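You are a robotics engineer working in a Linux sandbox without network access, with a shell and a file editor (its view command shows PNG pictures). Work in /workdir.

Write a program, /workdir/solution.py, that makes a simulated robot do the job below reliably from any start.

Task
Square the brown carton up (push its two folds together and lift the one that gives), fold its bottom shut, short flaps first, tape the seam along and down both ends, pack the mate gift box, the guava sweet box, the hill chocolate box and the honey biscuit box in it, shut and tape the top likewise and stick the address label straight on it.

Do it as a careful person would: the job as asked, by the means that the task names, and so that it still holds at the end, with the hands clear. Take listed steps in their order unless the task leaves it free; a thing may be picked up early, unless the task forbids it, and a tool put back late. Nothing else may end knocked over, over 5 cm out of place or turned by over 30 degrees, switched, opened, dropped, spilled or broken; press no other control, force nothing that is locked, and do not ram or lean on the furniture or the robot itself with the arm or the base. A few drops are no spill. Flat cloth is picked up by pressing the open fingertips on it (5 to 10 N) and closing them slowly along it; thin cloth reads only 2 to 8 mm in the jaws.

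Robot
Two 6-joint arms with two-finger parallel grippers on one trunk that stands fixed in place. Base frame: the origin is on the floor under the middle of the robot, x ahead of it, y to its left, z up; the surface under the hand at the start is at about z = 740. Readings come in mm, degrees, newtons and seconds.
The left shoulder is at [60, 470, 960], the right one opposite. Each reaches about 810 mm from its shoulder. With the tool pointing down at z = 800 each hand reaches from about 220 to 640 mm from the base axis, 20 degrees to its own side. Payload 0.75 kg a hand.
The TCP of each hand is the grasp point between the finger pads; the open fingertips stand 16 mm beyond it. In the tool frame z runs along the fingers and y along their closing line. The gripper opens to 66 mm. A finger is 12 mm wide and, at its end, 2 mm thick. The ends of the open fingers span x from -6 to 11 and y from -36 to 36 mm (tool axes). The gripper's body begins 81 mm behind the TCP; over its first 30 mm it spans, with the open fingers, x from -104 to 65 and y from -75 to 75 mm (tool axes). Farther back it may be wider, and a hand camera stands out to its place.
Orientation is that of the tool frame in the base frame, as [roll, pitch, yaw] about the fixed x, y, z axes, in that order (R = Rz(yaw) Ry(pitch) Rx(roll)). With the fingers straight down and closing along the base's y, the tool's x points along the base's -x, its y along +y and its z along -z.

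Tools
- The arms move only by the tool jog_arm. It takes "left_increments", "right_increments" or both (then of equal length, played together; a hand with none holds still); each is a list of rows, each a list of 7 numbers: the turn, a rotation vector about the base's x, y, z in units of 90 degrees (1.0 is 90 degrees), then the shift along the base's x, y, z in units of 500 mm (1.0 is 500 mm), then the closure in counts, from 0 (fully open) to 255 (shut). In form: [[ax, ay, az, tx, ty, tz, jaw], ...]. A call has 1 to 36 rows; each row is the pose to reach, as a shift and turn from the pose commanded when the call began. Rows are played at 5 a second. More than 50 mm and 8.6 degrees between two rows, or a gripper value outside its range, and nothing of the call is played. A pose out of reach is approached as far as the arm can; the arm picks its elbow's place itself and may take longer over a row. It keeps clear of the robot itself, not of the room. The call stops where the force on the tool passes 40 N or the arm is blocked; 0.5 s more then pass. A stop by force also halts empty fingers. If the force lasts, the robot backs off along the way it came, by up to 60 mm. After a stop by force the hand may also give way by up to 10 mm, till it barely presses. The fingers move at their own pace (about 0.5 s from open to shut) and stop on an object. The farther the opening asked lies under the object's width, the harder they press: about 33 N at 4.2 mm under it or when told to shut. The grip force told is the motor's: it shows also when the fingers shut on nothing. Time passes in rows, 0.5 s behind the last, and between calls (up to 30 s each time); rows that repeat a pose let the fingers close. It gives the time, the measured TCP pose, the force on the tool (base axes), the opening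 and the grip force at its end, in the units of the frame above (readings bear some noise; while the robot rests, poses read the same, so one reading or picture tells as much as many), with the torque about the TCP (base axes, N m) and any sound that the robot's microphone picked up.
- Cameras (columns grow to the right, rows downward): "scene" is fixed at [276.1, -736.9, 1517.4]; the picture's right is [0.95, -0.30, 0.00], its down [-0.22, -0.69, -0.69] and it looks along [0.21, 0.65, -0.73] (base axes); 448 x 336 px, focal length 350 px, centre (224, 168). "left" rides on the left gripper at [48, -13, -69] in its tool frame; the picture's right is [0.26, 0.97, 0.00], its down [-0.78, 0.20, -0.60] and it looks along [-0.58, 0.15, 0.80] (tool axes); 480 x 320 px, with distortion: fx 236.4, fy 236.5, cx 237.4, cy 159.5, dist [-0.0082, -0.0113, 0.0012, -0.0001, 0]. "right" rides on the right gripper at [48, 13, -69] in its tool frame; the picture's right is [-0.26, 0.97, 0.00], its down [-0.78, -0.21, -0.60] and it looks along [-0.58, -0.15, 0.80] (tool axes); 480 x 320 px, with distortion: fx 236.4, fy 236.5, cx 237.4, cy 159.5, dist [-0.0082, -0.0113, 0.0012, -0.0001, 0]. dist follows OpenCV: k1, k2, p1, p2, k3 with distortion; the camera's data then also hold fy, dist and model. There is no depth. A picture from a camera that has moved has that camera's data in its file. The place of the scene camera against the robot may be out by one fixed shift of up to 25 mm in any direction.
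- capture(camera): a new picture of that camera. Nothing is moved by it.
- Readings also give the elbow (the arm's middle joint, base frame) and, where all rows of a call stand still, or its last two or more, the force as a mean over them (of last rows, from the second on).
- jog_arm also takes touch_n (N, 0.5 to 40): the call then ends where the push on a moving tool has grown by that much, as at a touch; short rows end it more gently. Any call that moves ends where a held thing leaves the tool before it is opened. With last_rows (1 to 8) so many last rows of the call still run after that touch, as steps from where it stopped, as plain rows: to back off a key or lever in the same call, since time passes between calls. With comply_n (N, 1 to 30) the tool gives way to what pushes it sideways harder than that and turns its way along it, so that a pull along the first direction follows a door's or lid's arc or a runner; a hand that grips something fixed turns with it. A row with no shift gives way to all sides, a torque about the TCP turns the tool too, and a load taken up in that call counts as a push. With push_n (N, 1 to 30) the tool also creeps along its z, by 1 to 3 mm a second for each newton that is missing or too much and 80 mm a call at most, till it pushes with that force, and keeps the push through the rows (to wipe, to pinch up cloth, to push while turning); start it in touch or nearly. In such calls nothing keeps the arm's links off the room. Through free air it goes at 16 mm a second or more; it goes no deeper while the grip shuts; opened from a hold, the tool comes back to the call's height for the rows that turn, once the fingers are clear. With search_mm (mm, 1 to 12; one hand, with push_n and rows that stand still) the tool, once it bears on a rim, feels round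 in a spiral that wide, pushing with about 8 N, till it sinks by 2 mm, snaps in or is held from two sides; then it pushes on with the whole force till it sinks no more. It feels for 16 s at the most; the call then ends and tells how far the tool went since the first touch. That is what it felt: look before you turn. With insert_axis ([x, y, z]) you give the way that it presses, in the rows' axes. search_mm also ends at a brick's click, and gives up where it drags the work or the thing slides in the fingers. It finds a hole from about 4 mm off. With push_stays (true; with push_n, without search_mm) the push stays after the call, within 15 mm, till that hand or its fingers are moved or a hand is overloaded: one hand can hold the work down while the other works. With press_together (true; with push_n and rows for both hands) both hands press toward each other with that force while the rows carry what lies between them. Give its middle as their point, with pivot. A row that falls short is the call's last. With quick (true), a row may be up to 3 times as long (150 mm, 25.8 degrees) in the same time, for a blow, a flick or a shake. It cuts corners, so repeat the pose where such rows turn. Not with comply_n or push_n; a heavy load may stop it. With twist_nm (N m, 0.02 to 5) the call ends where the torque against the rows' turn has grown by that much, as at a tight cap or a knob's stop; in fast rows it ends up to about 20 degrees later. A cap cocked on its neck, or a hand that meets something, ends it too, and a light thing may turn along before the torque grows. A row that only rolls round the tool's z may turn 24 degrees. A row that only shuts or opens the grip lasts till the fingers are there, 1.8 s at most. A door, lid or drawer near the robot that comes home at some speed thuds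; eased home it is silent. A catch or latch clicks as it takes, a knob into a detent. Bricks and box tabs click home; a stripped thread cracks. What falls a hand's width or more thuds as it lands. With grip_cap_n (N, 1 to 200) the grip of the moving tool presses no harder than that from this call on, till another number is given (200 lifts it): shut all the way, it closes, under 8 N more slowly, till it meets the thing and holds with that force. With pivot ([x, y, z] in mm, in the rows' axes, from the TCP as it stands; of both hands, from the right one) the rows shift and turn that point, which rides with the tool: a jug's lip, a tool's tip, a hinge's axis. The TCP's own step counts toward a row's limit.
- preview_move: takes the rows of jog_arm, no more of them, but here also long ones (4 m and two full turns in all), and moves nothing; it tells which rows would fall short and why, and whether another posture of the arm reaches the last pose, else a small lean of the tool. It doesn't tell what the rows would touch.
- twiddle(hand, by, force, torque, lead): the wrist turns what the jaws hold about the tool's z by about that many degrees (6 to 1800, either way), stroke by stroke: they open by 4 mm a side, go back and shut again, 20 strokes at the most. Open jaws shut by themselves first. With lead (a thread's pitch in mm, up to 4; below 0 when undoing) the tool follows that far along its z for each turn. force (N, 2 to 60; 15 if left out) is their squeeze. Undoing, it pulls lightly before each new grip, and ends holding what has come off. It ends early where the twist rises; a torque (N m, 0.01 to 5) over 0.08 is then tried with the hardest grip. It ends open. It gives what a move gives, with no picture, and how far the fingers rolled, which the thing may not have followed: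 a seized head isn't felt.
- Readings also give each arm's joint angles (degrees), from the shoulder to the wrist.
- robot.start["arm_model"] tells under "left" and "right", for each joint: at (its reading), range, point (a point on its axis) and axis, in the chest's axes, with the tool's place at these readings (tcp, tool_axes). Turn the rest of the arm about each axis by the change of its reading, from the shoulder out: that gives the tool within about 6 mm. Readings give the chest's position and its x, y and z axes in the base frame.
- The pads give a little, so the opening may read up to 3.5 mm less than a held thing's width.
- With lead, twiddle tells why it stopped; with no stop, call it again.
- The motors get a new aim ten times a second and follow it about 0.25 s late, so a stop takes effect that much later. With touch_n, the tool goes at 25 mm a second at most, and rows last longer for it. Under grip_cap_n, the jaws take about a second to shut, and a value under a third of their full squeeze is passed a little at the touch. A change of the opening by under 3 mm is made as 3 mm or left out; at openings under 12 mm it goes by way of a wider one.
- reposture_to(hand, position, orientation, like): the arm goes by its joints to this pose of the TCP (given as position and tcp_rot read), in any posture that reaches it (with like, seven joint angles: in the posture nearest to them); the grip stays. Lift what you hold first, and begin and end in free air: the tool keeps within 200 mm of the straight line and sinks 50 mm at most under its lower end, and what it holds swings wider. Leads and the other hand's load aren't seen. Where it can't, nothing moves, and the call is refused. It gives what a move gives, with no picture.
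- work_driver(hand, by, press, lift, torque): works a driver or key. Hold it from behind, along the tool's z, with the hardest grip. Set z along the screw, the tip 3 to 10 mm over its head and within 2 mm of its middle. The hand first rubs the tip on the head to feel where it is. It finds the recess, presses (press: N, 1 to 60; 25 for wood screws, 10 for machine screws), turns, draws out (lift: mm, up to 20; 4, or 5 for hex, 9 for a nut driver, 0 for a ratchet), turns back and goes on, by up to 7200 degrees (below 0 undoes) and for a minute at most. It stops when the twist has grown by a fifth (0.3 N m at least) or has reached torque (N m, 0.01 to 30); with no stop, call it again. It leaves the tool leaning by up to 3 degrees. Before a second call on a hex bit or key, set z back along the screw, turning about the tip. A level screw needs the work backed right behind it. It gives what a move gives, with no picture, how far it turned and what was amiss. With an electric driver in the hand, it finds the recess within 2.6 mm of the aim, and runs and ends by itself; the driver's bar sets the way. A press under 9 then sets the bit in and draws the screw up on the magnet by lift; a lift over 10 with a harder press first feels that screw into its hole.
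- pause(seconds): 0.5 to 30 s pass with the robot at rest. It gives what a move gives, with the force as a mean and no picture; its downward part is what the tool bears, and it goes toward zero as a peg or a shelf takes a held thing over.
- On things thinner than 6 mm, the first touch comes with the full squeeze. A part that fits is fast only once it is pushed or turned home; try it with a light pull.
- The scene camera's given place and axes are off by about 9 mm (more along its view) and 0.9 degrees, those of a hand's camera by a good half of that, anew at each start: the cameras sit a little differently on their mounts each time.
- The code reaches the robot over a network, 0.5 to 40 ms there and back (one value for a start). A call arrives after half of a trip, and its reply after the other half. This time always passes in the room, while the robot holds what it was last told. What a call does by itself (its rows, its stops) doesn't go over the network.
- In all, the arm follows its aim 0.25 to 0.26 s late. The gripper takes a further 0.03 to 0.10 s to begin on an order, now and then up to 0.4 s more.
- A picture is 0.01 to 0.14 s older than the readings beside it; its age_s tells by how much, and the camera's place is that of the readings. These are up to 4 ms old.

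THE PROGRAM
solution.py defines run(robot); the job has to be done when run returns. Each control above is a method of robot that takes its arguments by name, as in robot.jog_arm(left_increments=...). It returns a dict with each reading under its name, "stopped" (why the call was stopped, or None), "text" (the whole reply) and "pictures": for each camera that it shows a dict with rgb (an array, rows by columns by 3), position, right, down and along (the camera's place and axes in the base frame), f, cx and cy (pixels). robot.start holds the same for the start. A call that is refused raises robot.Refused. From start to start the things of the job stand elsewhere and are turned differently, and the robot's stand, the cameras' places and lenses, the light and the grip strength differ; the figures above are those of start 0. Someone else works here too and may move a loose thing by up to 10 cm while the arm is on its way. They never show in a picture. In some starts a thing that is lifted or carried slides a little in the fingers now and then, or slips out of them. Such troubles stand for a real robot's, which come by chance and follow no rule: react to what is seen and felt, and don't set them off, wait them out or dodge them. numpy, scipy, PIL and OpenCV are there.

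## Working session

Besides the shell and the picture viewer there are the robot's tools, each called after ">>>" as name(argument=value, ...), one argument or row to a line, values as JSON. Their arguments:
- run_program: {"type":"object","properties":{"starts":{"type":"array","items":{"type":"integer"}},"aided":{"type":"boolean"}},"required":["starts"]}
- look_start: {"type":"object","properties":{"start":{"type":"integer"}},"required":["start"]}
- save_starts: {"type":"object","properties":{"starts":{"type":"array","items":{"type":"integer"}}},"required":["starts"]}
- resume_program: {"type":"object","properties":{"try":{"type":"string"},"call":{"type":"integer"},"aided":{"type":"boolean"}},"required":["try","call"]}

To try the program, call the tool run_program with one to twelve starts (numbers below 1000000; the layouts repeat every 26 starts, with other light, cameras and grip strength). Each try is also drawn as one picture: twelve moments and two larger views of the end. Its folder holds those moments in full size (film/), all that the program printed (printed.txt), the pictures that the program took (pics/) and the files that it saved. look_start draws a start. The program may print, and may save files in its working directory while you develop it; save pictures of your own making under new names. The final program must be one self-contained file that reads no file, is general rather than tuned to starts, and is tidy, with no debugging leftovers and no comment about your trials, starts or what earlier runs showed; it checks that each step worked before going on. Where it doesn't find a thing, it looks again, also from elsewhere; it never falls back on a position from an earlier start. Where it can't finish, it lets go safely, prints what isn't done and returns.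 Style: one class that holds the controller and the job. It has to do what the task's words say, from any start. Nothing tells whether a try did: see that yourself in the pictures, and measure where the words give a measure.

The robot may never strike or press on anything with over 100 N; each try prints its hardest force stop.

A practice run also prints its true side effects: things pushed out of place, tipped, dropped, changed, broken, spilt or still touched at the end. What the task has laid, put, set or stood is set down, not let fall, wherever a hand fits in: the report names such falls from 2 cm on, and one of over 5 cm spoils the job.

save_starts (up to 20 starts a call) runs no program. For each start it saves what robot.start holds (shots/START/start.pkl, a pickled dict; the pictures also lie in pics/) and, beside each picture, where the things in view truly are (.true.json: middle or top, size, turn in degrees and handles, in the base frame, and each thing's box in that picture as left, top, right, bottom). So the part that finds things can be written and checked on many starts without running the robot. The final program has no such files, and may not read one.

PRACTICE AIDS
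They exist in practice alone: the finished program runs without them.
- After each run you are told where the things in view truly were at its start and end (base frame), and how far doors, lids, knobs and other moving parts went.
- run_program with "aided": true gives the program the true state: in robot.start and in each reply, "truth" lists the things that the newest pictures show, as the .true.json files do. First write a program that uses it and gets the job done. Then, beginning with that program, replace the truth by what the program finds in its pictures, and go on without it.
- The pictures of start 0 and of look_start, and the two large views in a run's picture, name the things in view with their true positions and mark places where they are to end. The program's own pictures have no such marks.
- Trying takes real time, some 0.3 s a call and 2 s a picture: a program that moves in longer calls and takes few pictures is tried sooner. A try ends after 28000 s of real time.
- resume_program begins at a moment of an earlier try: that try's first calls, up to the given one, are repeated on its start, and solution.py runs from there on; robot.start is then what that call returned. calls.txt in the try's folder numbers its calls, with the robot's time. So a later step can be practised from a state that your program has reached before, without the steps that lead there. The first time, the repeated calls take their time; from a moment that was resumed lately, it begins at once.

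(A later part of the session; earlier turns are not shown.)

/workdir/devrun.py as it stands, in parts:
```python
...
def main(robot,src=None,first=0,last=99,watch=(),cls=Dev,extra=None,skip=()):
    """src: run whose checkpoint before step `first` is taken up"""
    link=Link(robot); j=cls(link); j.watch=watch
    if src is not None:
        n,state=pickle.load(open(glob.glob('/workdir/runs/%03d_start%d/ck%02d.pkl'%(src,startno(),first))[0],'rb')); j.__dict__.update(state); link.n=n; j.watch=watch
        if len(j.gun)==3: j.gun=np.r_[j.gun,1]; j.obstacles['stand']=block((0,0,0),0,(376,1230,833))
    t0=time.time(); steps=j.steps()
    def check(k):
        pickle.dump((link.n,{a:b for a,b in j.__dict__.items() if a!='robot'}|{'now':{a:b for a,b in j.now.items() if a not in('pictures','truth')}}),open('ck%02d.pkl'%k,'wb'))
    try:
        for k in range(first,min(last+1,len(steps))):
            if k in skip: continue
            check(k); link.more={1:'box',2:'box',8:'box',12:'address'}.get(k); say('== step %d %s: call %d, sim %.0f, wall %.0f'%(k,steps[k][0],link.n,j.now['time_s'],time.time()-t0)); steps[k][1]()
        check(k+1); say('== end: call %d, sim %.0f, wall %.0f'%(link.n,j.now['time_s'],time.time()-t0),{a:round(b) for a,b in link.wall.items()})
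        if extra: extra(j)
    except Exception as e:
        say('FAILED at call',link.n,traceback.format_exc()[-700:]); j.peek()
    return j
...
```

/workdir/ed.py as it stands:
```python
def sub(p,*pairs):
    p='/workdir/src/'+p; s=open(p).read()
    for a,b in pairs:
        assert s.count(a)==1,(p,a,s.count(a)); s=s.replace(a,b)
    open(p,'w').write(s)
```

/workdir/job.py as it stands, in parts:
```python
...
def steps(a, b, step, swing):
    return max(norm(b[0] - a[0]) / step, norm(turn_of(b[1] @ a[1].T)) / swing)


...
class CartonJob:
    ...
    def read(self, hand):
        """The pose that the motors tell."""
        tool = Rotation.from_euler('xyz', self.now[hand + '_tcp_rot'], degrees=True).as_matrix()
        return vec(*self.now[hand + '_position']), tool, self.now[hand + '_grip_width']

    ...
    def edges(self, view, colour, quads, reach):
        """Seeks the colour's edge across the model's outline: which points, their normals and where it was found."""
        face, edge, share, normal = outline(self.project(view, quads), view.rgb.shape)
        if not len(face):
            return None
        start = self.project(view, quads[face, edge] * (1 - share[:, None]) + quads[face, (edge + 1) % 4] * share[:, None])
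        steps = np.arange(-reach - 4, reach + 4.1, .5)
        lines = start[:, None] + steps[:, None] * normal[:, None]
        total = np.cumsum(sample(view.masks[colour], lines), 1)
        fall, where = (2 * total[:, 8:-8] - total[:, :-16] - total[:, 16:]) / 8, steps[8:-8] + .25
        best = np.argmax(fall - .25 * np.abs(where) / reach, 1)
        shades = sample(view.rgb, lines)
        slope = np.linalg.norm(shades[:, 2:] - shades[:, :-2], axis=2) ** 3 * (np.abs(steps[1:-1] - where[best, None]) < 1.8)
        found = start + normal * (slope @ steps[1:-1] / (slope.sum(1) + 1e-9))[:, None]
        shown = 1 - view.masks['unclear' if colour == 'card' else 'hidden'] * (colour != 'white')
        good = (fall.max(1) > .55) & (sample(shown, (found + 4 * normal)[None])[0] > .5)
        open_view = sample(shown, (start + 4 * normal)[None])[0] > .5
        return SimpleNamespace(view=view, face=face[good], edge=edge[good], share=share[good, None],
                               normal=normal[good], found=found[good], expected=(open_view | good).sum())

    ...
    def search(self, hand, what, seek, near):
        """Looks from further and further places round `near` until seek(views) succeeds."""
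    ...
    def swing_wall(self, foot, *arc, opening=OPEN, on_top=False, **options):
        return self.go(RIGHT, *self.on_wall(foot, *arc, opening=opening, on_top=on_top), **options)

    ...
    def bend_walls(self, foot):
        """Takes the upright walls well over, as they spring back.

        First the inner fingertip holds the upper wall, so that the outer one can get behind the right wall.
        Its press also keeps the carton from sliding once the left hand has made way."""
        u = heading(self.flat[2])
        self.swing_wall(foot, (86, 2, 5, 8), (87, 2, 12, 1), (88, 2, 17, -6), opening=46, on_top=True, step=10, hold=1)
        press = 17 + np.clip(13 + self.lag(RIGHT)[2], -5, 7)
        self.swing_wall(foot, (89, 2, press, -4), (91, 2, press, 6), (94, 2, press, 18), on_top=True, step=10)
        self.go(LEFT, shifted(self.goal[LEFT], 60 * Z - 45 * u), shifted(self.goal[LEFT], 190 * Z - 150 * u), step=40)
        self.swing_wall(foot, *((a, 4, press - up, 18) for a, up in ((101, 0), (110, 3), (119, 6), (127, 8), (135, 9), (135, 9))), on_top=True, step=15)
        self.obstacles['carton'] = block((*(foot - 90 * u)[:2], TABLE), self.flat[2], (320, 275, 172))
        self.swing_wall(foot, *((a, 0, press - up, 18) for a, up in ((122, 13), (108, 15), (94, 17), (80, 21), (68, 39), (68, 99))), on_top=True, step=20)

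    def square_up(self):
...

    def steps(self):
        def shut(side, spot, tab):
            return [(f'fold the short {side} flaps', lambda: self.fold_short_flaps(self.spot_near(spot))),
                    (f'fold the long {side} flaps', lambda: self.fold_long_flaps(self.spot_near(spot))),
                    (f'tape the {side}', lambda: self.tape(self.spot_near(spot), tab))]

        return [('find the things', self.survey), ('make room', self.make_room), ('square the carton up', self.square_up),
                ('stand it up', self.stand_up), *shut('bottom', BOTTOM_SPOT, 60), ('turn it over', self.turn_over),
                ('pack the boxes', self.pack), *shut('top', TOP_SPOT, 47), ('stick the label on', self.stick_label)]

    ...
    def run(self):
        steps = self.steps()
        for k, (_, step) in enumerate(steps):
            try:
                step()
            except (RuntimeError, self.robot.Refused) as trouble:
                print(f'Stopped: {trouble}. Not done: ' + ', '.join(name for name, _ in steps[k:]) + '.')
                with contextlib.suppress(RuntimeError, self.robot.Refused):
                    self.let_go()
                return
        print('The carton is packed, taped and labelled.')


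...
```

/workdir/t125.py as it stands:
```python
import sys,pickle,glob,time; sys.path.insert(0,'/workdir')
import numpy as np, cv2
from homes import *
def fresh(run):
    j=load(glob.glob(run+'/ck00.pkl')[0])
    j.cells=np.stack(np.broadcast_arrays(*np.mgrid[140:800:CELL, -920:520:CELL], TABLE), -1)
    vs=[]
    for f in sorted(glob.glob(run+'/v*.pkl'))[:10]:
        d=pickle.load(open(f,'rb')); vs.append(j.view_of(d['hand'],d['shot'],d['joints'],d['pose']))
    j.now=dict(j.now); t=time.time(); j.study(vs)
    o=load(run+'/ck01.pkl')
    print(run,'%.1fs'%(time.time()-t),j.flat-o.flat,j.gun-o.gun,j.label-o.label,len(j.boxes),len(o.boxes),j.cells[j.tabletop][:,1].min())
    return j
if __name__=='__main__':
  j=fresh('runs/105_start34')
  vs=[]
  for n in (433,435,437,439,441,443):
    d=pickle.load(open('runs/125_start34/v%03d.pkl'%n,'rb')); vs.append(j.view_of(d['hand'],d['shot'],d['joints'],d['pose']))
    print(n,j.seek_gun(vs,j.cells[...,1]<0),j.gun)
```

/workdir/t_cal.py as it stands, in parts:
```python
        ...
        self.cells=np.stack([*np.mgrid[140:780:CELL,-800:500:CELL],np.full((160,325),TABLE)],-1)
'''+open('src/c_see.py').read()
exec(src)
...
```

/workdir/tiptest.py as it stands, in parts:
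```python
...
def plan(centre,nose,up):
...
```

```bash
cd /workdir && cp job.py job_127.py && PYTHONPATH=. python - <<'E'
from ed import sub
sub('e_open.py',
('''        self.swing_wall(foot, *((a, 4, press - up, 18) for a, up in ((101, 0), (110, 3), (119, 6), (127, 8), (135, 9), (135, 9))), on_top=True, step=15)
''','''        over = (101, 0), (110, 3), (119, 6), (127, 8), (135, 9), (135, 9)
        self.swing_wall(foot, *((a, 4, press - up, 18) for a, up in over), on_top=True, step=15)
'''),
('''        self.swing_wall(foot, *((a, 0, press - up, 18) for a, up in ((122, 13), (108, 15), (94, 17), (80, 21), (68, 39), (68, 99))), on_top=True, step=20)
''','''        back = (122, 13), (108, 15), (94, 17), (80, 21), (68, 39), (68, 99)
        self.swing_wall(foot, *((a, 0, press - up, 18) for a, up in back), on_top=True, step=20)
'''))
sub('c_see.py',('steps = np.arange(-reach','offsets = np.arange(-reach'),('+ steps[:, None] * normal','+ offsets[:, None] * normal'),
 ('/ 8, steps[8:-8]','/ 8, offsets[8:-8]'),('np.abs(steps[1:-1]','np.abs(offsets[1:-1]'),('slope @ steps[1:-1]','slope @ offsets[1:-1]'))
import glob
f=[p for p in glob.glob('src/*.py') if 'def steps(self)' in open(p).read()][0][4:]
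sub(f,('def steps(self)','def plan(self)'),('steps = self.steps()','plan = self.plan()'),('enumerate(steps)','enumerate(plan)'),('in steps[k:]','in plan[k:]'))
E
sed -i 's/j.steps()/j.plan()/' devrun.py; sh build.sh; diff job_127.py job.py; python - <<'E'
import ast,builtins,re
src=open('/workdir/job.py').read(); t=ast.parse(src)
defs=[n.name for n in ast.walk(t) if isinstance(n,ast.FunctionDef)]
print('unused:',[d for d in set(defs) if len(re.findall(r'\b'+d+r'\b',src))<2])
consts=[n.id for a in t.body if isinstance(a,ast.Assign) for n in ast.walk(a) if isinstance(n,ast.Name) and isinstance(n.ctx,ast.Store)]
print('unused consts:',[c for c in set(consts) if len(re.findall(r'\b'+c+r'\b',src))<2])
print('open/print:',[l.strip()[:90] for l in src.split('\n') if re.search(r'\bopen\(|print\(|truth|pickle|sleep',l)])
print('classes:',[n.name for n in t.body if isinstance(n,ast.ClassDef)])
E
python t125.py | head -4; cp job.py solution.py; cp job.py job_128.py; cp -r src src_128
```

```text
673,674c673,674
<         steps = np.arange(-reach - 4, reach + 4.1, .5)
<         lines = start[:, None] + steps[:, None] * normal[:, None]
---
>         offsets = np.arange(-reach - 4, reach + 4.1, .5)
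>         lines = start[:, None] + offsets[:, None] * normal[:, None]
676c676
<         fall, where = (2 * total[:, 8:-8] - total[:, :-16] - total[:, 16:]) / 8, steps[8:-8] + .25
---
>         fall, where = (2 * total[:, 8:-8] - total[:, :-16] - total[:, 16:]) / 8, offsets[8:-8] + .25
679,680c679,680
<         slope = np.linalg.norm(shades[:, 2:] - shades[:, :-2], axis=2) ** 3 * (np.abs(steps[1:-1] - where[best, None]) < 1.8)
<         found = start + normal * (slope @ steps[1:-1] / (slope.sum(1) + 1e-9))[:, None]
---
>         slope = np.linalg.norm(shades[:, 2:] - shades[:, :-2], axis=2) ** 3 * (np.abs(offsets[1:-1] - where[best, None]) < 1.8)
>         found = start + normal * (slope @ offsets[1:-1] / (slope.sum(1) + 1e-9))[:, None]
1215c1215,1216
<         self.swing_wall(foot, *((a, 4, press - up, 18) for a, up in ((101, 0), (110, 3), (119, 6), (127, 8), (135, 9), (135, 9))), on_top=True, step=15)
---
>         over = (101, 0), (110, 3), (119, 6), (127, 8), (135, 9), (135, 9)
>         self.swing_wall(foot, *((a, 4, press - up, 18) for a, up in over), on_top=True, step=15)
1217c1218,1219
<         self.swing_wall(foot, *((a, 0, press - up, 18) for a, up in ((122, 13), (108, 15), (94, 17), (80, 21), (68, 39), (68, 99))), on_top=True, step=20)
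---
>         back = (122, 13), (108, 15), (94, 17), (80, 21), (68, 39), (68, 99)
>         self.swing_wall(foot, *((a, 0, press - up, 18) for a, up in back), on_top=True, step=20)
1941c1943
<     def steps(self):
---
>     def plan(self):
1963,1964c1965,1966
<         steps = self.steps()
<         for k, (_, step) in enumerate(steps):
---
>         plan = self.plan()
>         for k, (_, step) in enumerate(plan):
1968c1970
<                 print(f'Stopped: {trouble}. Not done: ' + ', '.join(name for name, _ in steps[k:]) + '.')
---
>                 print(f'Stopped: {trouble}. Not done: ' + ', '.join(name for name, _ in plan[k:]) + '.')
unused: ['__init__']
unused consts: []
open/print: ["print(f'The tape gun is not put back: {trouble}.')", "print(f'Stopped: {trouble}. Not done: ' + ', '.join(name for name, _ in plan[k:]) + '.')", "print('The carton is packed, taped and labelled.')"]
classes: ['CartonJob']
runs/105_start34 6.2s [ 0. -0.  0.] [-0. -0. -0.  0.] [0. 0. 0.] 4 4 -920.0
433 False [ 517. -659.    8.    1.]
435 False [ 517. -659.    8.    1.]
437 True [ 347. -757.  138.   -1.]
```

>>> run_program(
  starts=[99,100,101,102,103,104,105,106,107,108,109,110],
)

```text
start 99: the program ran to its end; ended at 553 s after 349 calls; force stops 0; side effects: none; picture: runs/128_start99/film.png
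truly, at the start (base frame, mm): brown carton middle [349.0, -123.0, 742.0], turned -89.0 degrees; mate gift box middle [322.0, 70.0, 760.0], turned -12.0 degrees; brown carton inside top [304.0, -123.0, 828.0], turned -89.0 degrees; guava sweet box middle [327.0, 191.0, 757.0], turned 104.0 degrees; hill chocolate box middle [450.0, 109.0, 753.0], turned -105.0 degrees; honey biscuit box middle [475.0, 276.0, 760.0], turned -139.0 degrees; address label middle [623.0, 36.0, 815.0], turned -91.0 degrees; brown carton left wall middle [348.0, -88.0, 749.0], turned to 2.0 degrees (shut 90.0, open 0.0); brown carton left top flap middle [438.0, -86.0, 749.0], turned to 0.0 degrees (shut 90.0, open 0.0); brown carton front top flap middle [443.0, -121.0, 742.0], turned to 0.0 degrees (shut 90.0, open 0.0); brown carton back wall middle [351.0, -293.0, 752.0], turned to 178.0 degrees (shut 90.0, open 0.0); brown carton left bottom flap middle [258.0, -89.0, 749.0], turned to 0.0 degrees (shut 90.0, open 0.0); brown carton front bottom flap middle [255.0, -124.0, 742.0], turned to 0.0 degrees (shut 90.0, open 0.0); brown carton back top flap middle [445.0, -291.0, 752.0], turned to 0.0 degrees (shut 90.0, open 0.0); brown carton back bottom flap middle [258.0, -294.0, 752.0], turned to 0.0 degrees (shut 90.0, open 0.0); label feeder middle [649.0, 36.0, 777.0], turned -91.0 degrees
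truly, at the end (base frame, mm): brown carton middle [404.0, -9.0, 792.0], turned -23.0 degrees; address label middle [389.0, -46.0, 845.0], turned -112.0 degrees; brown carton back top flap middle [357.0, -131.0, 843.0], turned to 90.2 degrees (shut 90.0, open 0.0); brown carton back wall middle [341.0, -171.0, 792.0], turned to 91.5 degrees (shut 90.0, open 0.0); brown carton front top flap middle [387.0, -49.0, 843.0], turned to 90.2 degrees (shut 90.0, open 0.0); brown carton right top flap middle [444.0, -121.0, 839.0], turned to 90.0 degrees (shut 90.0, open 0.0); brown carton left top flap middle [300.0, -59.0, 839.0], turned to 90.0 degrees (shut 90.0, open 0.0); brown carton left wall middle [260.0, -43.0, 792.0], turned to 88.5 degrees (shut 90.0, open 0.0); brown carton right wall middle [485.0, -137.0, 792.0], turned to 88.5 degrees (shut 90.0, open 0.0); red tape gun middle [498.0, -485.0, 769.0], turned 20.0 degrees
truly, parts that move: brown carton left wall turns from 90 (shut) to 0 (open) degrees: 2 at the start, 2 to 135 on the way, 88.5 at the end; brown carton left top flap turns from 90 (shut) to 0 (open) degrees: 0 at the start, -0.5 to 101.4 on the way, 90 at the end; brown carton front top flap turns from 90 (shut) to 0 (open) degrees: 0 at the start, -0.5 to 90.3 on the way, 90.2 at the end; brown carton back wall turns from 90 (shut) to 0 (open) degrees: 178 at the start, 45 to 178 on the way, 91.5 at the end; brown carton left bottom flap turns from 90 (shut) to 0 (open) degrees: 0 at the start, 0 to 104.3 on the way, 89.7 at the end; brown carton front bottom flap turns from 90 (shut) to 0 (open) degrees: 0 at the start, -3.7 to 90.3 on the way, 90 at the end; brown carton back top flap turns from 90 (shut) to 0 (open) degrees: 0 at the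 start, -1.1 to 90.3 on the way, 90.2 at the end; brown carton back bottom flap turns from 90 (shut) to 0 (open) degrees: 0 at the start, -3.9 to 90.3 on the way, 90 at the end
The carton is packed, taped and labelled.

start 100: the program ran to its end; ended at 549 s after 339 calls; force stops 0; side effects: none; picture: runs/128_start100/film.png
truly, at the start (base frame, mm): brown carton middle [324.0, -202.0, 742.0], turned -82.0 degrees; mate gift box middle [280.0, 26.0, 760.0], turned -13.0 degrees; brown carton inside top [280.0, -209.0, 828.0], turned -82.0 degrees; guava sweet box middle [253.0, 120.0, 757.0], turned -9.0 degrees; hill chocolate box middle [419.0, 56.0, 753.0], turned -17.0 degrees; honey biscuit box middle [412.0, 209.0, 760.0], turned -40.0 degrees; address label middle [551.0, 63.0, 815.0], turned -118.0 degrees; brown carton back wall middle [348.0, -371.0, 752.0], turned to 178.0 degrees (shut 90.0, open 0.0); brown carton left wall middle [319.0, -168.0, 749.0], turned to 2.0 degrees (shut 90.0, open 0.0); brown carton back top flap middle [441.0, -357.0, 752.0], turned to 0.0 degrees (shut 90.0, open 0.0); brown carton front top flap middle [417.0, -189.0, 742.0], turned to 0.0 degrees (shut 90.0, open 0.0); brown carton left top flap middle [408.0, -155.0, 749.0], turned to 0.0 degrees (shut 90.0, open 0.0); brown carton right wall middle [353.0, -405.0, 745.0], turned to 2.0 degrees (shut 90.0, open 0.0); brown carton back bottom flap middle [255.0, -384.0, 752.0], turned to 0.0 degrees (shut 90.0, open 0.0); brown carton front bottom flap middle [231.0, -215.0, 742.0], turned to 0.0 degrees (shut 90.0, open 0.0); brown carton left bottom flap middle [230.0, -180.0, 749.0], turned to 0.0 degrees (shut 90.0, open 0.0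)
truly, at the end (base frame, mm): brown carton middle [406.0, -4.0, 792.0], turned -20.0 degrees; address label middle [391.0, -45.0, 846.0], turned -111.0 degrees; brown carton back top flap middle [367.0, -128.0, 843.0], turned to 90.2 degrees (shut 90.0, open 0.0); brown carton back wall middle [352.0, -169.0, 792.0], turned to 92.2 degrees (shut 90.0, open 0.0); brown carton front top flap middle [391.0, -44.0, 843.0], turned to 90.2 degrees (shut 90.0, open 0.0); brown carton right top flap middle [452.0, -115.0, 839.0], turned to 90.0 degrees (shut 90.0, open 0.0); brown carton left top flap middle [306.0, -58.0, 839.0], turned to 90.0 degrees (shut 90.0, open 0.0); brown carton left wall middle [264.0, -45.0, 792.0], turned to 87.8 degrees (shut 90.0, open 0.0); red tape gun middle [440.0, -546.0, 769.0], turned 18.0 degrees; brown carton right wall middle [493.0, -129.0, 792.0], turned to 87.8 degrees (shut 90.0, open 0.0)
truly, parts that move: brown carton back wall turns from 90 (shut) to 0 (open) degrees: 178 at the start, 45 to 178 on the way, 92.2 at the end; brown carton left wall turns from 90 (shut) to 0 (open) degrees: 2 at the start, 2 to 135 on the way, 87.8 at the end; brown carton back top flap turns from 90 (shut) to 0 (open) degrees: 0 at the start, -9 to 90.3 on the way, 90.2 at the end; brown carton front top flap turns from 90 (shut) to 0 (open) degrees: 0 at the start, -0.3 to 90.3 on the way, 90.2 at the end; brown carton left top flap turns from 90 (shut) to 0 (open) degrees: 0 at the start, -1.4 to 101.5 on the way, 90 at the end; brown carton right wall turns from 90 (shut) to 0 (open) degrees: 2 at the start, 2 to 135 on the way, 87.8 at the end; brown carton back bottom flap turns from 90 (shut) to 0 (open) degrees: 0 at the start,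 -3.4 to 90.3 on the way, 90 at the end; brown carton front bottom flap turns from 90 (shut) to 0 (open) degrees: 0 at the start, -3.6 to 90.3 on the way, 90 at the end
The carton is packed, taped and labelled.

start 101: the program ran to its end; ended at 564 s after 349 calls; force stops 0; side effects: none; picture: runs/128_start101/film.png
truly, at the start (base frame, mm): brown carton middle [286.0, -71.0, 742.0], turned -85.0 degrees; mate gift box middle [299.0, 113.0, 760.0], turned 177.0 degrees; brown carton inside top [242.0, -75.0, 828.0], turned -85.0 degrees; hill chocolate box middle [423.0, 95.0, 753.0], turned -1.0 degrees; honey biscuit box middle [454.0, 224.0, 760.0], turned -25.0 degrees; address label middle [614.0, 117.0, 815.0], turned -106.0 degrees; brown carton left top flap middle [373.0, -29.0, 749.0], turned to 0.0 degrees (shut 90.0, open 0.0); brown carton left wall middle [283.0, -36.0, 749.0], turned to 2.0 degrees (shut 90.0, open 0.0); brown carton front top flap middle [380.0, -63.0, 742.0], turned to 0.0 degrees (shut 90.0, open 0.0); brown carton left bottom flap middle [194.0, -44.0, 749.0], turned to 0.0 degrees (shut 90.0, open 0.0); brown carton front bottom flap middle [193.0, -79.0, 742.0], turned to 0.0 degrees (shut 90.0, open 0.0); brown carton back top flap middle [394.0, -232.0, 752.0], turned to 0.0 degrees (shut 90.0, open 0.0); brown carton back wall middle [300.0, -240.0, 752.0], turned to 178.0 degrees (shut 90.0, open 0.0); brown carton back bottom flap middle [207.0, -248.0, 752.0], turned to 0.0 degrees (shut 90.0, open 0.0); label feeder middle [639.0, 110.0, 777.0], turned -106.0 degrees
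truly, at the end (base frame, mm): brown carton middle [407.0, -14.0, 792.0], turned -21.0 degrees; address label middle [394.0, -53.0, 845.0], turned -111.0 degrees; brown carton back top flap middle [366.0, -138.0, 843.0], turned to 90.2 degrees (shut 90.0, open 0.0); brown carton back wall middle [351.0, -178.0, 792.0], turned to 92.2 degrees (shut 90.0, open 0.0); brown carton right top flap middle [452.0, -126.0, 839.0], turned to 90.0 degrees (shut 90.0, open 0.0); brown carton front top flap middle [392.0, -54.0, 843.0], turned to 90.2 degrees (shut 90.0, open 0.0); brown carton left top flap middle [306.0, -66.0, 839.0], turned to 90.0 degrees (shut 90.0, open 0.0); red tape gun middle [455.0, -516.0, 769.0], turned 6.0 degrees; brown carton right wall middle [493.0, -140.0, 792.0], turned to 87.8 degrees (shut 90.0, open 0.0); brown carton left wall middle [265.0, -52.0, 792.0], turned to 87.8 degrees (shut 90.0, open 0.0)
truly, parts that move: brown carton left top flap turns from 90 (shut) to 0 (open) degrees: 0 at the start, -0.8 to 101.1 on the way, 90 at the end; brown carton left wall turns from 90 (shut) to 0 (open) degrees: 2 at the start, 2 to 135 on the way, 87.8 at the end; brown carton front top flap turns from 90 (shut) to 0 (open) degrees: 0 at the start, -0.4 to 90.3 on the way, 90.2 at the end; brown carton left bottom flap turns from 90 (shut) to 0 (open) degrees: 0 at the start, -0.2 to 107.6 on the way, 89.7 at the end; brown carton front bottom flap turns from 90 (shut) to 0 (open) degrees: 0 at the start, -2.9 to 90.1 on the way, 90 at the end; brown carton back top flap turns from 90 (shut) to 0 (open) degrees: 0 at the start, -1.1 to 90.3 on the way, 90.2 at the end; brown carton back wall turns from 90 (shut) to 0 (open) degrees: 178 at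 the start, 45 to 178 on the way, 92.2 at the end; brown carton back bottom flap turns from 90 (shut) to 0 (open) degrees: 0 at the start, -2.9 to 90.1 on the way, 90 at the end
The carton is packed, taped and labelled.

start 102: the program ran to its end; ended at 322 s after 184 calls; force stops 0; side effects: none; picture: runs/128_start102/film.png
truly, at the start (base frame, mm): brown carton middle [335.0, -102.0, 742.0], turned -87.0 degrees; mate gift box middle [271.0, 113.0, 760.0], turned 0.0 degrees; brown carton inside top [290.0, -104.0, 828.0], turned -87.0 degrees; guava sweet box middle [335.0, 355.0, 757.0], turned -62.0 degrees; hill chocolate box middle [397.0, 147.0, 753.0], turned -112.0 degrees; honey biscuit box middle [459.0, 270.0, 760.0], turned 76.0 degrees; address label middle [607.0, 130.0, 815.0], turned -91.0 degrees; brown carton left bottom flap middle [243.0, -71.0, 749.0], turned to 0.0 degrees (shut 90.0, open 0.0); brown carton left wall middle [333.0, -67.0, 749.0], turned to 2.0 degrees (shut 90.0, open 0.0); brown carton front bottom flap middle [241.0, -106.0, 742.0], turned to 0.0 degrees (shut 90.0, open 0.0); brown carton left top flap middle [423.0, -62.0, 749.0], turned to 0.0 degrees (shut 90.0, open 0.0); brown carton front top flap middle [429.0, -97.0, 742.0], turned to 0.0 degrees (shut 90.0, open 0.0); brown carton back bottom flap middle [250.0, -276.0, 752.0], turned to 0.0 degrees (shut 90.0, open 0.0); brown carton back wall middle [343.0, -271.0, 752.0], turned to 178.0 degrees (shut 90.0, open 0.0); brown carton back top flap middle [437.0, -267.0, 752.0], turned to 0.0 degrees (shut 90.0, open 0.0); label feeder middle [633.0, 129.0, 777.0], turned -91.0 degrees
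truly, at the end (base frame, mm): brown carton middle [476.0, -33.0, 876.0], turned 140.0 degrees; mate gift box middle [493.0, 154.0, 760.0], turned 0.0 degrees; guava sweet box middle [335.0, 355.0, 757.0], turned -62.0 degrees; hill chocolate box middle [312.0, 214.0, 753.0], turned -15.0 degrees; honey biscuit box middle [459.0, 270.0, 760.0], turned 76.0 degrees; address label middle [607.0, 130.0, 815.0], turned -91.0 degrees; brown carton back bottom flap middle [378.0, -141.0, 960.0], turned to 40.4 degrees (shut 90.0, open 0.0); brown carton left bottom flap middle [479.0, -147.0, 924.0], turned to 88.7 degrees (shut 90.0, open 0.0); brown carton right bottom flap middle [358.0, -47.0, 924.0], turned to 88.4 degrees (shut 90.0, open 0.0); brown carton back wall middle [360.0, -162.0, 876.0], turned to 91.7 degrees (shut 90.0, open 0.0); brown carton front bottom flap middle [454.0, -59.0, 953.0], turned to 52.9 degrees (shut 90.0, open 0.0); brown carton right wall middle [325.0, -19.0, 876.0], turned to 88.3 degrees (shut 90.0, open 0.0); brown carton left wall middle [511.0, -176.0, 876.0], turned to 88.3 degrees (shut 90.0, open 0.0)
truly, parts that move: brown carton left bottom flap turns from 90 (shut) to 0 (open) degrees: 0 at the start, -0.7 to 99.6 on the way, 88.7 at the end; brown carton left wall turns from 90 (shut) to 0 (open) degrees: 2 at the start, 2 to 135 on the way, 88.3 at the end; brown carton front bottom flap turns from 90 (shut) to 0 (open) degrees: 0 at the start, -1.6 to 90.3 on the way, 52.9 at the end; brown carton left top flap turns from 90 (shut) to 0 (open) degrees: 0 at the start, 0 to 0 on the way, 0 at the end; brown carton front top flap turns from 90 (shut) to 0 (open) degrees: 0 at the start, -0.2 to 3.8 on the way, 1 at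 the end; brown carton back bottom flap turns from 90 (shut) to 0 (open) degrees: 0 at the start, -2.8 to 76.4 on the way, 40.4 at the end; brown carton back wall turns from 90 (shut) to 0 (open) degrees: 178 at the start, 45 to 178 on the way, 91.7 at the end; brown carton back top flap turns from 90 (shut) to 0 (open) degrees: 0 at the start, -1.3 to 6 on the way, 2.1 at the end
Stopped: the left hand does not reach [525.  10. 956.]. Not done: tape the bottom, turn it over, pack the boxes, fold the short top flaps, fold the long top flaps, tape the top, stick the label on.

start 103: the program ran to its end; ended at 590 s after 369 calls; force stops 0; side effects: none; picture: runs/128_start103/film.png
truly, at the start (base frame, mm): brown carton middle [339.0, -183.0, 742.0], turned -90.0 degrees; mate gift box middle [279.0, 32.0, 760.0], turned -12.0 degrees; brown carton inside top [294.0, -183.0, 828.0], turned -90.0 degrees; guava sweet box middle [409.0, 66.0, 757.0], turned 112.0 degrees; hill chocolate box middle [534.0, -31.0, 753.0], turned 22.0 degrees; honey biscuit box middle [425.0, 213.0, 760.0], turned 172.0 degrees; address label middle [538.0, 149.0, 815.0], turned -76.0 degrees; brown carton left wall middle [339.0, -148.0, 749.0], turned to 2.0 degrees (shut 90.0, open 0.0); brown carton left top flap middle [429.0, -147.0, 749.0], turned to 0.0 degrees (shut 90.0, open 0.0); brown carton front top flap middle [433.0, -182.0, 742.0], turned to 0.0 degrees (shut 90.0, open 0.0); brown carton back wall middle [340.0, -353.0, 752.0], turned to 178.0 degrees (shut 90.0, open 0.0); brown carton left bottom flap middle [249.0, -149.0, 749.0], turned to 0.0 degrees (shut 90.0, open 0.0); brown carton front bottom flap middle [245.0, -184.0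, 742.0], turned to 0.0 degrees (shut 90.0, open 0.0); label feeder middle [564.0, 155.0, 777.0], turned -76.0 degrees; brown carton back top flap middle [434.0, -352.0, 752.0], turned to 0.0 degrees (shut 90.0, open 0.0); brown carton back bottom flap middle [246.0, -354.0, 752.0], turned to 0.0 degrees (shut 90.0, open 0.0)
truly, at the end (base frame, mm): brown carton middle [413.0, 6.0, 792.0], turned -22.0 degrees; address label middle [397.0, -31.0, 845.0], turned -114.0 degrees; brown carton back top flap middle [371.0, -118.0, 843.0], turned to 90.2 degrees (shut 90.0, open 0.0); brown carton back wall middle [355.0, -158.0, 792.0], turned to 92.2 degrees (shut 90.0, open 0.0); brown carton front top flap middle [397.0, -35.0, 843.0], turned to 90.3 degrees (shut 90.0, open 0.0); brown carton left top flap middle [312.0, -46.0, 839.0], turned to 90.0 degrees (shut 90.0, open 0.0); brown carton right top flap middle [457.0, -107.0, 839.0], turned to 90.0 degrees (shut 90.0, open 0.0); brown carton left wall middle [271.0, -32.0, 792.0], turned to 87.8 degrees (shut 90.0, open 0.0); brown carton right wall middle [498.0, -121.0, 792.0], turned to 87.8 degrees (shut 90.0, open 0.0); label feeder middle [564.0, 155.0, 777.0], turned -76.0 degrees
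truly, parts that move: brown carton left wall turns from 90 (shut) to 0 (open) degrees: 2 at the start, 2 to 135 on the way, 87.8 at the end; brown carton left top flap turns from 90 (shut) to 0 (open) degrees: 0 at the start, 0 to 101.5 on the way, 90 at the end; brown carton front top flap turns from 90 (shut) to 0 (open) degrees: 0 at the start, -0.8 to 90.3 on the way, 90.3 at the end; brown carton back wall turns from 90 (shut) to 0 (open) degrees: 178 at the start, 45 to 178 on the way, 92.2 at the end; brown carton left bottom flap turns from 90 (shut) to 0 (open) degrees: 0 at the start, -0.1 to 106.3 on the way, 89.7 at the end; brown carton front bottom flap turns from 90 (shut) to 0 (open) degrees: 0 at the start, -3.8 to 90.3 on the way, 90 at the end; brown carton back top flap turns from 90 (shut) to 0 (open) degrees: 0 at the start, -0.5 to 90.3 on the way, 90.2 at the end; brown carton back bottom flap turns from 90 (shut) to 0 (open) degrees: 0 at the start, -3.4 to 90.3 on the way, 90 at the end
The carton is packed, taped and labelled.

start 104: the program ran to its end; ended at 542 s after 333 calls; force stops 0; side effects: none; picture: runs/128_start104/film.png
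truly, at the start (base frame, mm): brown carton middle [420.0, -165.0, 742.0], turned -90.0 degrees; mate gift box middle [330.0, 25.0, 760.0], turned 0.0 degrees; brown carton inside top [375.0, -165.0, 828.0], turned -90.0 degrees; guava sweet box middle [326.0, 167.0, 757.0], turned 131.0 degrees; hill chocolate box middle [481.0, 93.0, 753.0], turned -162.0 degrees; honey biscuit box middle [497.0, 194.0, 760.0], turned -89.0 degrees; address label middle [590.0, 80.0, 815.0], turned -90.0 degrees; brown carton left wall middle [420.0, -130.0, 749.0], turned to 2.0 degrees (shut 90.0, open 0.0); brown carton left bottom flap middle [330.0, -130.0, 749.0], turned to 0.0 degrees (shut 90.0, open 0.0); brown carton front bottom flap middle [326.0, -165.0, 742.0], turned to 0.0 degrees (shut 90.0, open 0.0); brown carton left top flap middle [510.0, -130.0, 749.0], turned to 0.0 degrees (shut 90.0, open 0.0); brown carton front top flap middle [514.0, -165.0, 742.0], turned to 0.0 degrees (shut 90.0, open 0.0); brown carton back wall middle [420.0, -335.0, 752.0], turned to 178.0 degrees (shut 90.0, open 0.0); brown carton back bottom flap middle [326.0, -335.0, 752.0], turned to 0.0 degrees (shut 90.0, open 0.0); brown carton back top flap middle [514.0, -335.0, 752.0], turned to 0.0 degrees (shut 90.0, open 0.0); brown carton right wall middle [420.0, -370.0, 745.0], turned to 2.0 degrees (shut 90.0, open 0.0)
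truly, at the end (base frame, mm): brown carton middle [418.0, -6.0, 792.0], turned -21.0 degrees; address label middle [402.0, -45.0, 846.0], turned -110.0 degrees; brown carton back top flap middle [376.0, -130.0, 843.0], turned to 90.2 degrees (shut 90.0, open 0.0); brown carton back wall middle [361.0, -170.0, 792.0], turned to 91.7 degrees (shut 90.0, open 0.0); brown carton front top flap middle [402.0, -47.0, 843.0], turned to 90.3 degrees (shut 90.0, open 0.0); brown carton right top flap middle [462.0, -117.0, 839.0], turned to 90.0 degrees (shut 90.0, open 0.0); brown carton left top flap middle [316.0, -60.0, 839.0], turned to 90.0 degrees (shut 90.0, open 0.0); brown carton left wall middle [275.0, -46.0, 792.0], turned to 88.3 degrees (shut 90.0, open 0.0); brown carton right wall middle [503.0, -131.0, 792.0], turned to 88.3 degrees (shut 90.0, open 0.0)
truly, parts that move: brown carton left wall turns from 90 (shut) to 0 (open) degrees: 2 at the start, 2 to 135 on the way, 88.3 at the end; brown carton left bottom flap turns from 90 (shut) to 0 (open) degrees: 0 at the start, 0 to 100 on the way, 89.7 at the end; brown carton front bottom flap turns from 90 (shut) to 0 (open) degrees: 0 at the start, -2.2 to 90.3 on the way, 90 at the end; brown carton left top flap turns from 90 (shut) to 0 (open) degrees: 0 at the start, -0.5 to 100.3 on the way, 90 at the end; brown carton front top flap turns from 90 (shut) to 0 (open) degrees: 0 at the start, -0.2 to 90.3 on the way, 90.3 at the end; brown carton back wall turns from 90 (shut) to 0 (open) degrees: 178 at the start, 45 to 178 on the way, 91.7 at the end; brown carton back bottom flap turns from 90 (shut) to 0 (open) degrees: 0 at the start, -2.6 to 90.3 on the way, 90 at the end; brown carton back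 top flap turns from 90 (shut) to 0 (open) degrees: 0 at the start, -1 to 90.3 on the way, 90.2 at the end
The carton is packed, taped and labelled.

start 105: the program ran to its end; ended at 582 s after 349 calls; force stops 0; side effects: none; picture: runs/128_start105/film.png
truly, at the start (base frame, mm): brown carton middle [329.0, -183.0, 742.0], turned -99.0 degrees; mate gift box middle [477.0, 21.0, 760.0], turned -14.0 degrees; brown carton inside top [284.0, -176.0, 828.0], turned -99.0 degrees; guava sweet box middle [274.0, 159.0, 757.0], turned 28.0 degrees; hill chocolate box middle [513.0, 188.0, 753.0], turned 13.0 degrees; honey biscuit box middle [391.0, 173.0, 760.0], turned -62.0 degrees; address label middle [603.0, 21.0, 815.0], turned -103.0 degrees; brown carton front top flap middle [421.0, -197.0, 742.0], turned to 0.0 degrees (shut 90.0, open 0.0); brown carton left top flap middle [423.0, -162.0, 749.0], turned to 0.0 degrees (shut 90.0, open 0.0); brown carton back top flap middle [396.0, -365.0, 752.0], turned to 0.0 degrees (shut 90.0, open 0.0); brown carton left wall middle [334.0, -148.0, 749.0], turned to 2.0 degrees (shut 90.0, open 0.0); brown carton back wall middle [303.0, -351.0, 752.0], turned to 178.0 degrees (shut 90.0, open 0.0); brown carton front bottom flap middle [236.0, -169.0, 742.0], turned to 0.0 degrees (shut 90.0, open 0.0); brown carton left bottom flap middle [245.0, -134.0, 749.0], turned to 0.0 degrees (shut 90.0, open 0.0); brown carton back bottom flap middle [210.0, -336.0, 752.0], turned to 0.0 degrees (shut 90.0, open 0.0); label feeder middle [628.0, 15.0, 777.0], turned -103.0 degrees
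truly, at the end (base frame, mm): brown carton middle [426.0, -4.0, 792.0], turned -21.0 degrees; address label middle [411.0, -43.0, 845.0], turned -111.0 degrees; brown carton back top flap middle [385.0, -128.0, 843.0], turned to 90.1 degrees (shut 90.0, open 0.0); brown carton back wall middle [369.0, -168.0, 792.0], turned to 91.8 degrees (shut 90.0, open 0.0); brown carton front top flap middle [411.0, -45.0, 843.0], turned to 90.2 degrees (shut 90.0, open 0.0); brown carton left top flap middle [325.0, -57.0, 839.0], turned to 89.9 degrees (shut 90.0, open 0.0); brown carton right top flap middle [471.0, -115.0, 839.0], turned to 89.9 degrees (shut 90.0, open 0.0); brown carton left wall middle [284.0, -43.0, 792.0], turned to 88.2 degrees (shut 90.0, open 0.0); brown carton right wall middle [512.0, -130.0, 792.0], turned to 88.2 degrees (shut 90.0, open 0.0)
truly, parts that move: brown carton front top flap turns from 90 (shut) to 0 (open) degrees: 0 at the start, -0.8 to 90.2 on the way, 90.2 at the end; brown carton left top flap turns from 90 (shut) to 0 (open) degrees: 0 at the start, 0 to 100.7 on the way, 89.9 at the end; brown carton back top flap turns from 90 (shut) to 0 (open) degrees: 0 at the start, -1.1 to 90.3 on the way, 90.1 at the end; brown carton left wall turns from 90 (shut) to 0 (open) degrees: 2 at the start, 2 to 135 on the way, 88.2 at the end; brown carton back wall turns from 90 (shut) to 0 (open) degrees: 178 at the start, 45 to 178 on the way, 91.8 at the end; brown carton front bottom flap turns from 90 (shut) to 0 (open) degrees: 0 at the start, -4.2 to 90.3 on the way, 90 at the end; brown carton left bottom flap turns from 90 (shut) to 0 (open) degrees: 0 at the start, -0.2 to 106.6 on the way, 89.7 at the end; brown carton back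 bottom flap turns from 90 (shut) to 0 (open) degrees: 0 at the start, -4.3 to 90.3 on the way, 90 at the end
The carton is packed, taped and labelled.

start 106: the program ran to its end; ended at 605 s after 368 calls; force stops 0; side effects: none; picture: runs/128_start106/film.png
truly, at the start (base frame, mm): mate gift box middle [314.0, 30.0, 760.0], turned -4.0 degrees; brown carton inside top [326.0, -229.0, 828.0], turned -58.0 degrees; guava sweet box middle [356.0, 133.0, 757.0], turned -132.0 degrees; hill chocolate box middle [485.0, 151.0, 753.0], turned 78.0 degrees; honey biscuit box middle [498.0, -6.0, 760.0], turned 7.0 degrees; address label middle [615.0, -40.0, 815.0], turned -74.0 degrees; brown carton back wall middle [454.0, -349.0, 752.0], turned to 178.0 degrees (shut 90.0, open 0.0); brown carton back top flap middle [533.0, -299.0, 752.0], turned to 0.0 degrees (shut 90.0, open 0.0); brown carton back bottom flap middle [374.0, -399.0, 752.0], turned to 0.0 degrees (shut 90.0, open 0.0); green perch middle [415.0, 820.0, 761.0], turned 0.0 degrees; brown carton front top flap middle [443.0, -155.0, 742.0], turned to 0.0 degrees (shut 90.0, open 0.0); brown carton front bottom flap middle [284.0, -255.0, 742.0], turned to 0.0 degrees (shut 90.0, open 0.0); brown carton left wall middle [345.0, -175.0, 749.0], turned to 2.0 degrees (shut 90.0, open 0.0); brown carton left top flap middle [421.0, -127.0, 749.0], turned to 0.0 degrees (shut 90.0, open 0.0); brown carton left bottom flap middle [269.0, -223.0, 749.0], turned to 0.0 degrees (shut 90.0, open 0.0); green perch middle [415.0, 890.0, 761.0], turned 0.0 degrees
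truly, at the end (base frame, mm): brown carton middle [423.0, -12.0, 792.0], turned -21.0 degrees; address label middle [405.0, -50.0, 845.0], turned -114.0 degrees; brown carton back top flap middle [376.0, -134.0, 843.0], turned to 90.2 degrees (shut 90.0, open 0.0); brown carton back wall middle [360.0, -174.0, 792.0], turned to 90.1 degrees (shut 90.0, open 0.0); brown carton right top flap middle [465.0, -122.0, 839.0], turned to 89.9 degrees (shut 90.0, open 0.0); brown carton front top flap middle [408.0, -53.0, 843.0], turned to 90.2 degrees (shut 90.0, open 0.0); brown carton left top flap middle [319.0, -64.0, 839.0], turned to 89.9 degrees (shut 90.0, open 0.0); brown carton left wall middle [278.0, -49.0, 792.0], turned to 89.9 degrees (shut 90.0, open 0.0); brown carton right wall middle [505.0, -138.0, 792.0], turned to 89.9 degrees (shut 90.0, open 0.0)
truly, parts that move: brown carton back wall turns from 90 (shut) to 0 (open) degrees: 178 at the start, 45 to 178 on the way, 90.1 at the end; brown carton back top flap turns from 90 (shut) to 0 (open) degrees: 0 at the start, -1.4 to 90.3 on the way, 90.2 at the end; brown carton back bottom flap turns from 90 (shut) to 0 (open) degrees: 0 at the start, -3.5 to 90.3 on the way, 90 at the end; brown carton front top flap turns from 90 (shut) to 0 (open) degrees: 0 at the start, 0 to 90.3 on the way, 90.2 at the end; brown carton front bottom flap turns from 90 (shut) to 0 (open) degrees: 0 at the start, -4.3 to 90.3 on the way, 90 at the end; brown carton left wall turns from 90 (shut) to 0 (open) degrees: 2 at the start, 2 to 135 on the way, 89.9 at the end; brown carton left top flap turns from 90 (shut) to 0 (open) degrees: 0 at the start, 0 to 99.2 on the way, 89.9 at the end; brown carton left bottom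 flap turns from 90 (shut) to 0 (open) degrees: 0 at the start, 0 to 103.8 on the way, 89.7 at the end
The carton is packed, taped and labelled.

start 107: the program ran to its end; ended at 582 s after 367 calls; force stops 0; side effects: none; picture: runs/128_start107/film.png
truly, at the start (base frame, mm): brown carton middle [476.0, -256.0, 742.0], turned -83.0 degrees; mate gift box middle [324.0, -43.0, 760.0], turned 24.0 degrees; brown carton inside top [431.0, -261.0, 828.0], turned -83.0 degrees; guava sweet box middle [347.0, 118.0, 757.0], turned 129.0 degrees; hill chocolate box middle [494.0, -44.0, 753.0], turned 0.0 degrees; honey biscuit box middle [519.0, 78.0, 760.0], turned -84.0 degrees; address label middle [623.0, -37.0, 815.0], turned -88.0 degrees; brown carton left bottom flap middle [382.0, -232.0, 749.0], turned to 0.0 degrees (shut 90.0, open 0.0); brown carton front bottom flap middle [382.0, -267.0, 742.0], turned to 0.0 degrees (shut 90.0, open 0.0); brown carton left wall middle [471.0, -221.0, 749.0], turned to 2.0 degrees (shut 90.0, open 0.0); brown carton back bottom flap middle [404.0, -436.0, 752.0], turned to 0.0 degrees (shut 90.0, open 0.0); brown carton right bottom flap middle [412.0, -470.0, 745.0], turned to -0.0 degrees (shut 90.0, open 0.0); brown carton back wall middle [497.0, -424.0, 752.0], turned to 178.0 degrees (shut 90.0, open 0.0); brown carton left top flap middle [560.0, -209.0, 749.0], turned to 0.0 degrees (shut 90.0, open 0.0); brown carton front top flap middle [569.0, -244.0, 742.0], turned to 0.0 degrees (shut 90.0, open 0.0); brown carton back top flap middle [590.0, -412.0, 752.0], turned to 0.0 degrees (shut 90.0, open 0.0)
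truly, at the end (base frame, mm): brown carton middle [410.0, 3.0, 792.0], turned -21.0 degrees; address label middle [389.0, -39.0, 845.0], turned -111.0 degrees; brown carton back top flap middle [369.0, -121.0, 843.0], turned to 90.0 degrees (shut 90.0, open 0.0); brown carton front top flap middle [395.0, -37.0, 843.0], turned to 90.0 degrees (shut 90.0, open 0.0); brown carton back wall middle [354.0, -161.0, 792.0], turned to 92.2 degrees (shut 90.0, open 0.0); brown carton left top flap middle [309.0, -49.0, 839.0], turned to 89.7 degrees (shut 90.0, open 0.0); brown carton right top flap middle [455.0, -109.0, 839.0], turned to 89.7 degrees (shut 90.0, open 0.0); brown carton left wall middle [268.0, -35.0, 792.0], turned to 87.8 degrees (shut 90.0, open 0.0); brown carton right wall middle [496.0, -123.0, 792.0], turned to 87.8 degrees (shut 90.0, open 0.0)
truly, parts that move: brown carton left bottom flap turns from 90 (shut) to 0 (open) degrees: 0 at the start, 0 to 104.2 on the way, 89.7 at the end; brown carton front bottom flap turns from 90 (shut) to 0 (open) degrees: 0 at the start, -3.8 to 90.3 on the way, 90 at the end; brown carton left wall turns from 90 (shut) to 0 (open) degrees: 2 at the start, 2 to 135 on the way, 87.8 at the end; brown carton back bottom flap turns from 90 (shut) to 0 (open) degrees: 0 at the start, -3.9 to 90.3 on the way, 90 at the end; brown carton right bottom flap turns from 90 (shut) to 0 (open) degrees: -0 at the start, -0 to 108 on the way, 89.7 at the end; brown carton back wall turns from 90 (shut) to 0 (open) degrees: 178 at the start, 45 to 178 on the way, 92.2 at the end; brown carton left top flap turns from 90 (shut) to 0 (open) degrees: 0 at the start, -1.2 to 101.1 on the way, 89.7 at the end; brown carton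 front top flap turns from 90 (shut) to 0 (open) degrees: 0 at the start, -1.2 to 90 on the way, 90 at the end
The carton is packed, taped and labelled.

start 108: the program ran to its end; ended at 618 s after 386 calls; force stops 0; side effects: none; picture: runs/128_start108/film.png
truly, at the start (base frame, mm): brown carton middle [336.0, -195.0, 742.0], turned -101.0 degrees; mate gift box middle [294.0, 31.0, 760.0], turned 0.0 degrees; guava sweet box middle [277.0, 142.0, 757.0], turned -92.0 degrees; hill chocolate box middle [454.0, 35.0, 753.0], turned 64.0 degrees; honey biscuit box middle [406.0, 173.0, 760.0], turned -2.0 degrees; address label middle [565.0, 43.0, 815.0], turned -102.0 degrees; brown carton back top flap middle [394.0, -380.0, 752.0], turned to 0.0 degrees (shut 90.0, open 0.0); leaflet middle [649.0, -263.0, 873.0], turned -92.0 degrees; brown carton front top flap middle [428.0, -214.0, 742.0], turned to 0.0 degrees (shut 90.0, open 0.0); brown carton back wall middle [302.0, -362.0, 752.0], turned to 178.0 degrees (shut 90.0, open 0.0); brown carton left top flap middle [431.0, -179.0, 749.0], turned to 0.0 degrees (shut 90.0, open 0.0); brown carton left wall middle [342.0, -161.0, 749.0], turned to 2.0 degrees (shut 90.0, open 0.0); label feeder middle [591.0, 37.0, 777.0], turned -102.0 degrees; brown carton back bottom flap middle [210.0, -344.0, 752.0], turned to 0.0 degrees (shut 90.0, open 0.0); red tape gun middle [426.0, -601.0, 769.0], turned -13.0 degrees; brown carton left bottom flap middle [254.0, -143.0, 749.0], turned to 0.0 degrees (shut 90.0, open 0.0)
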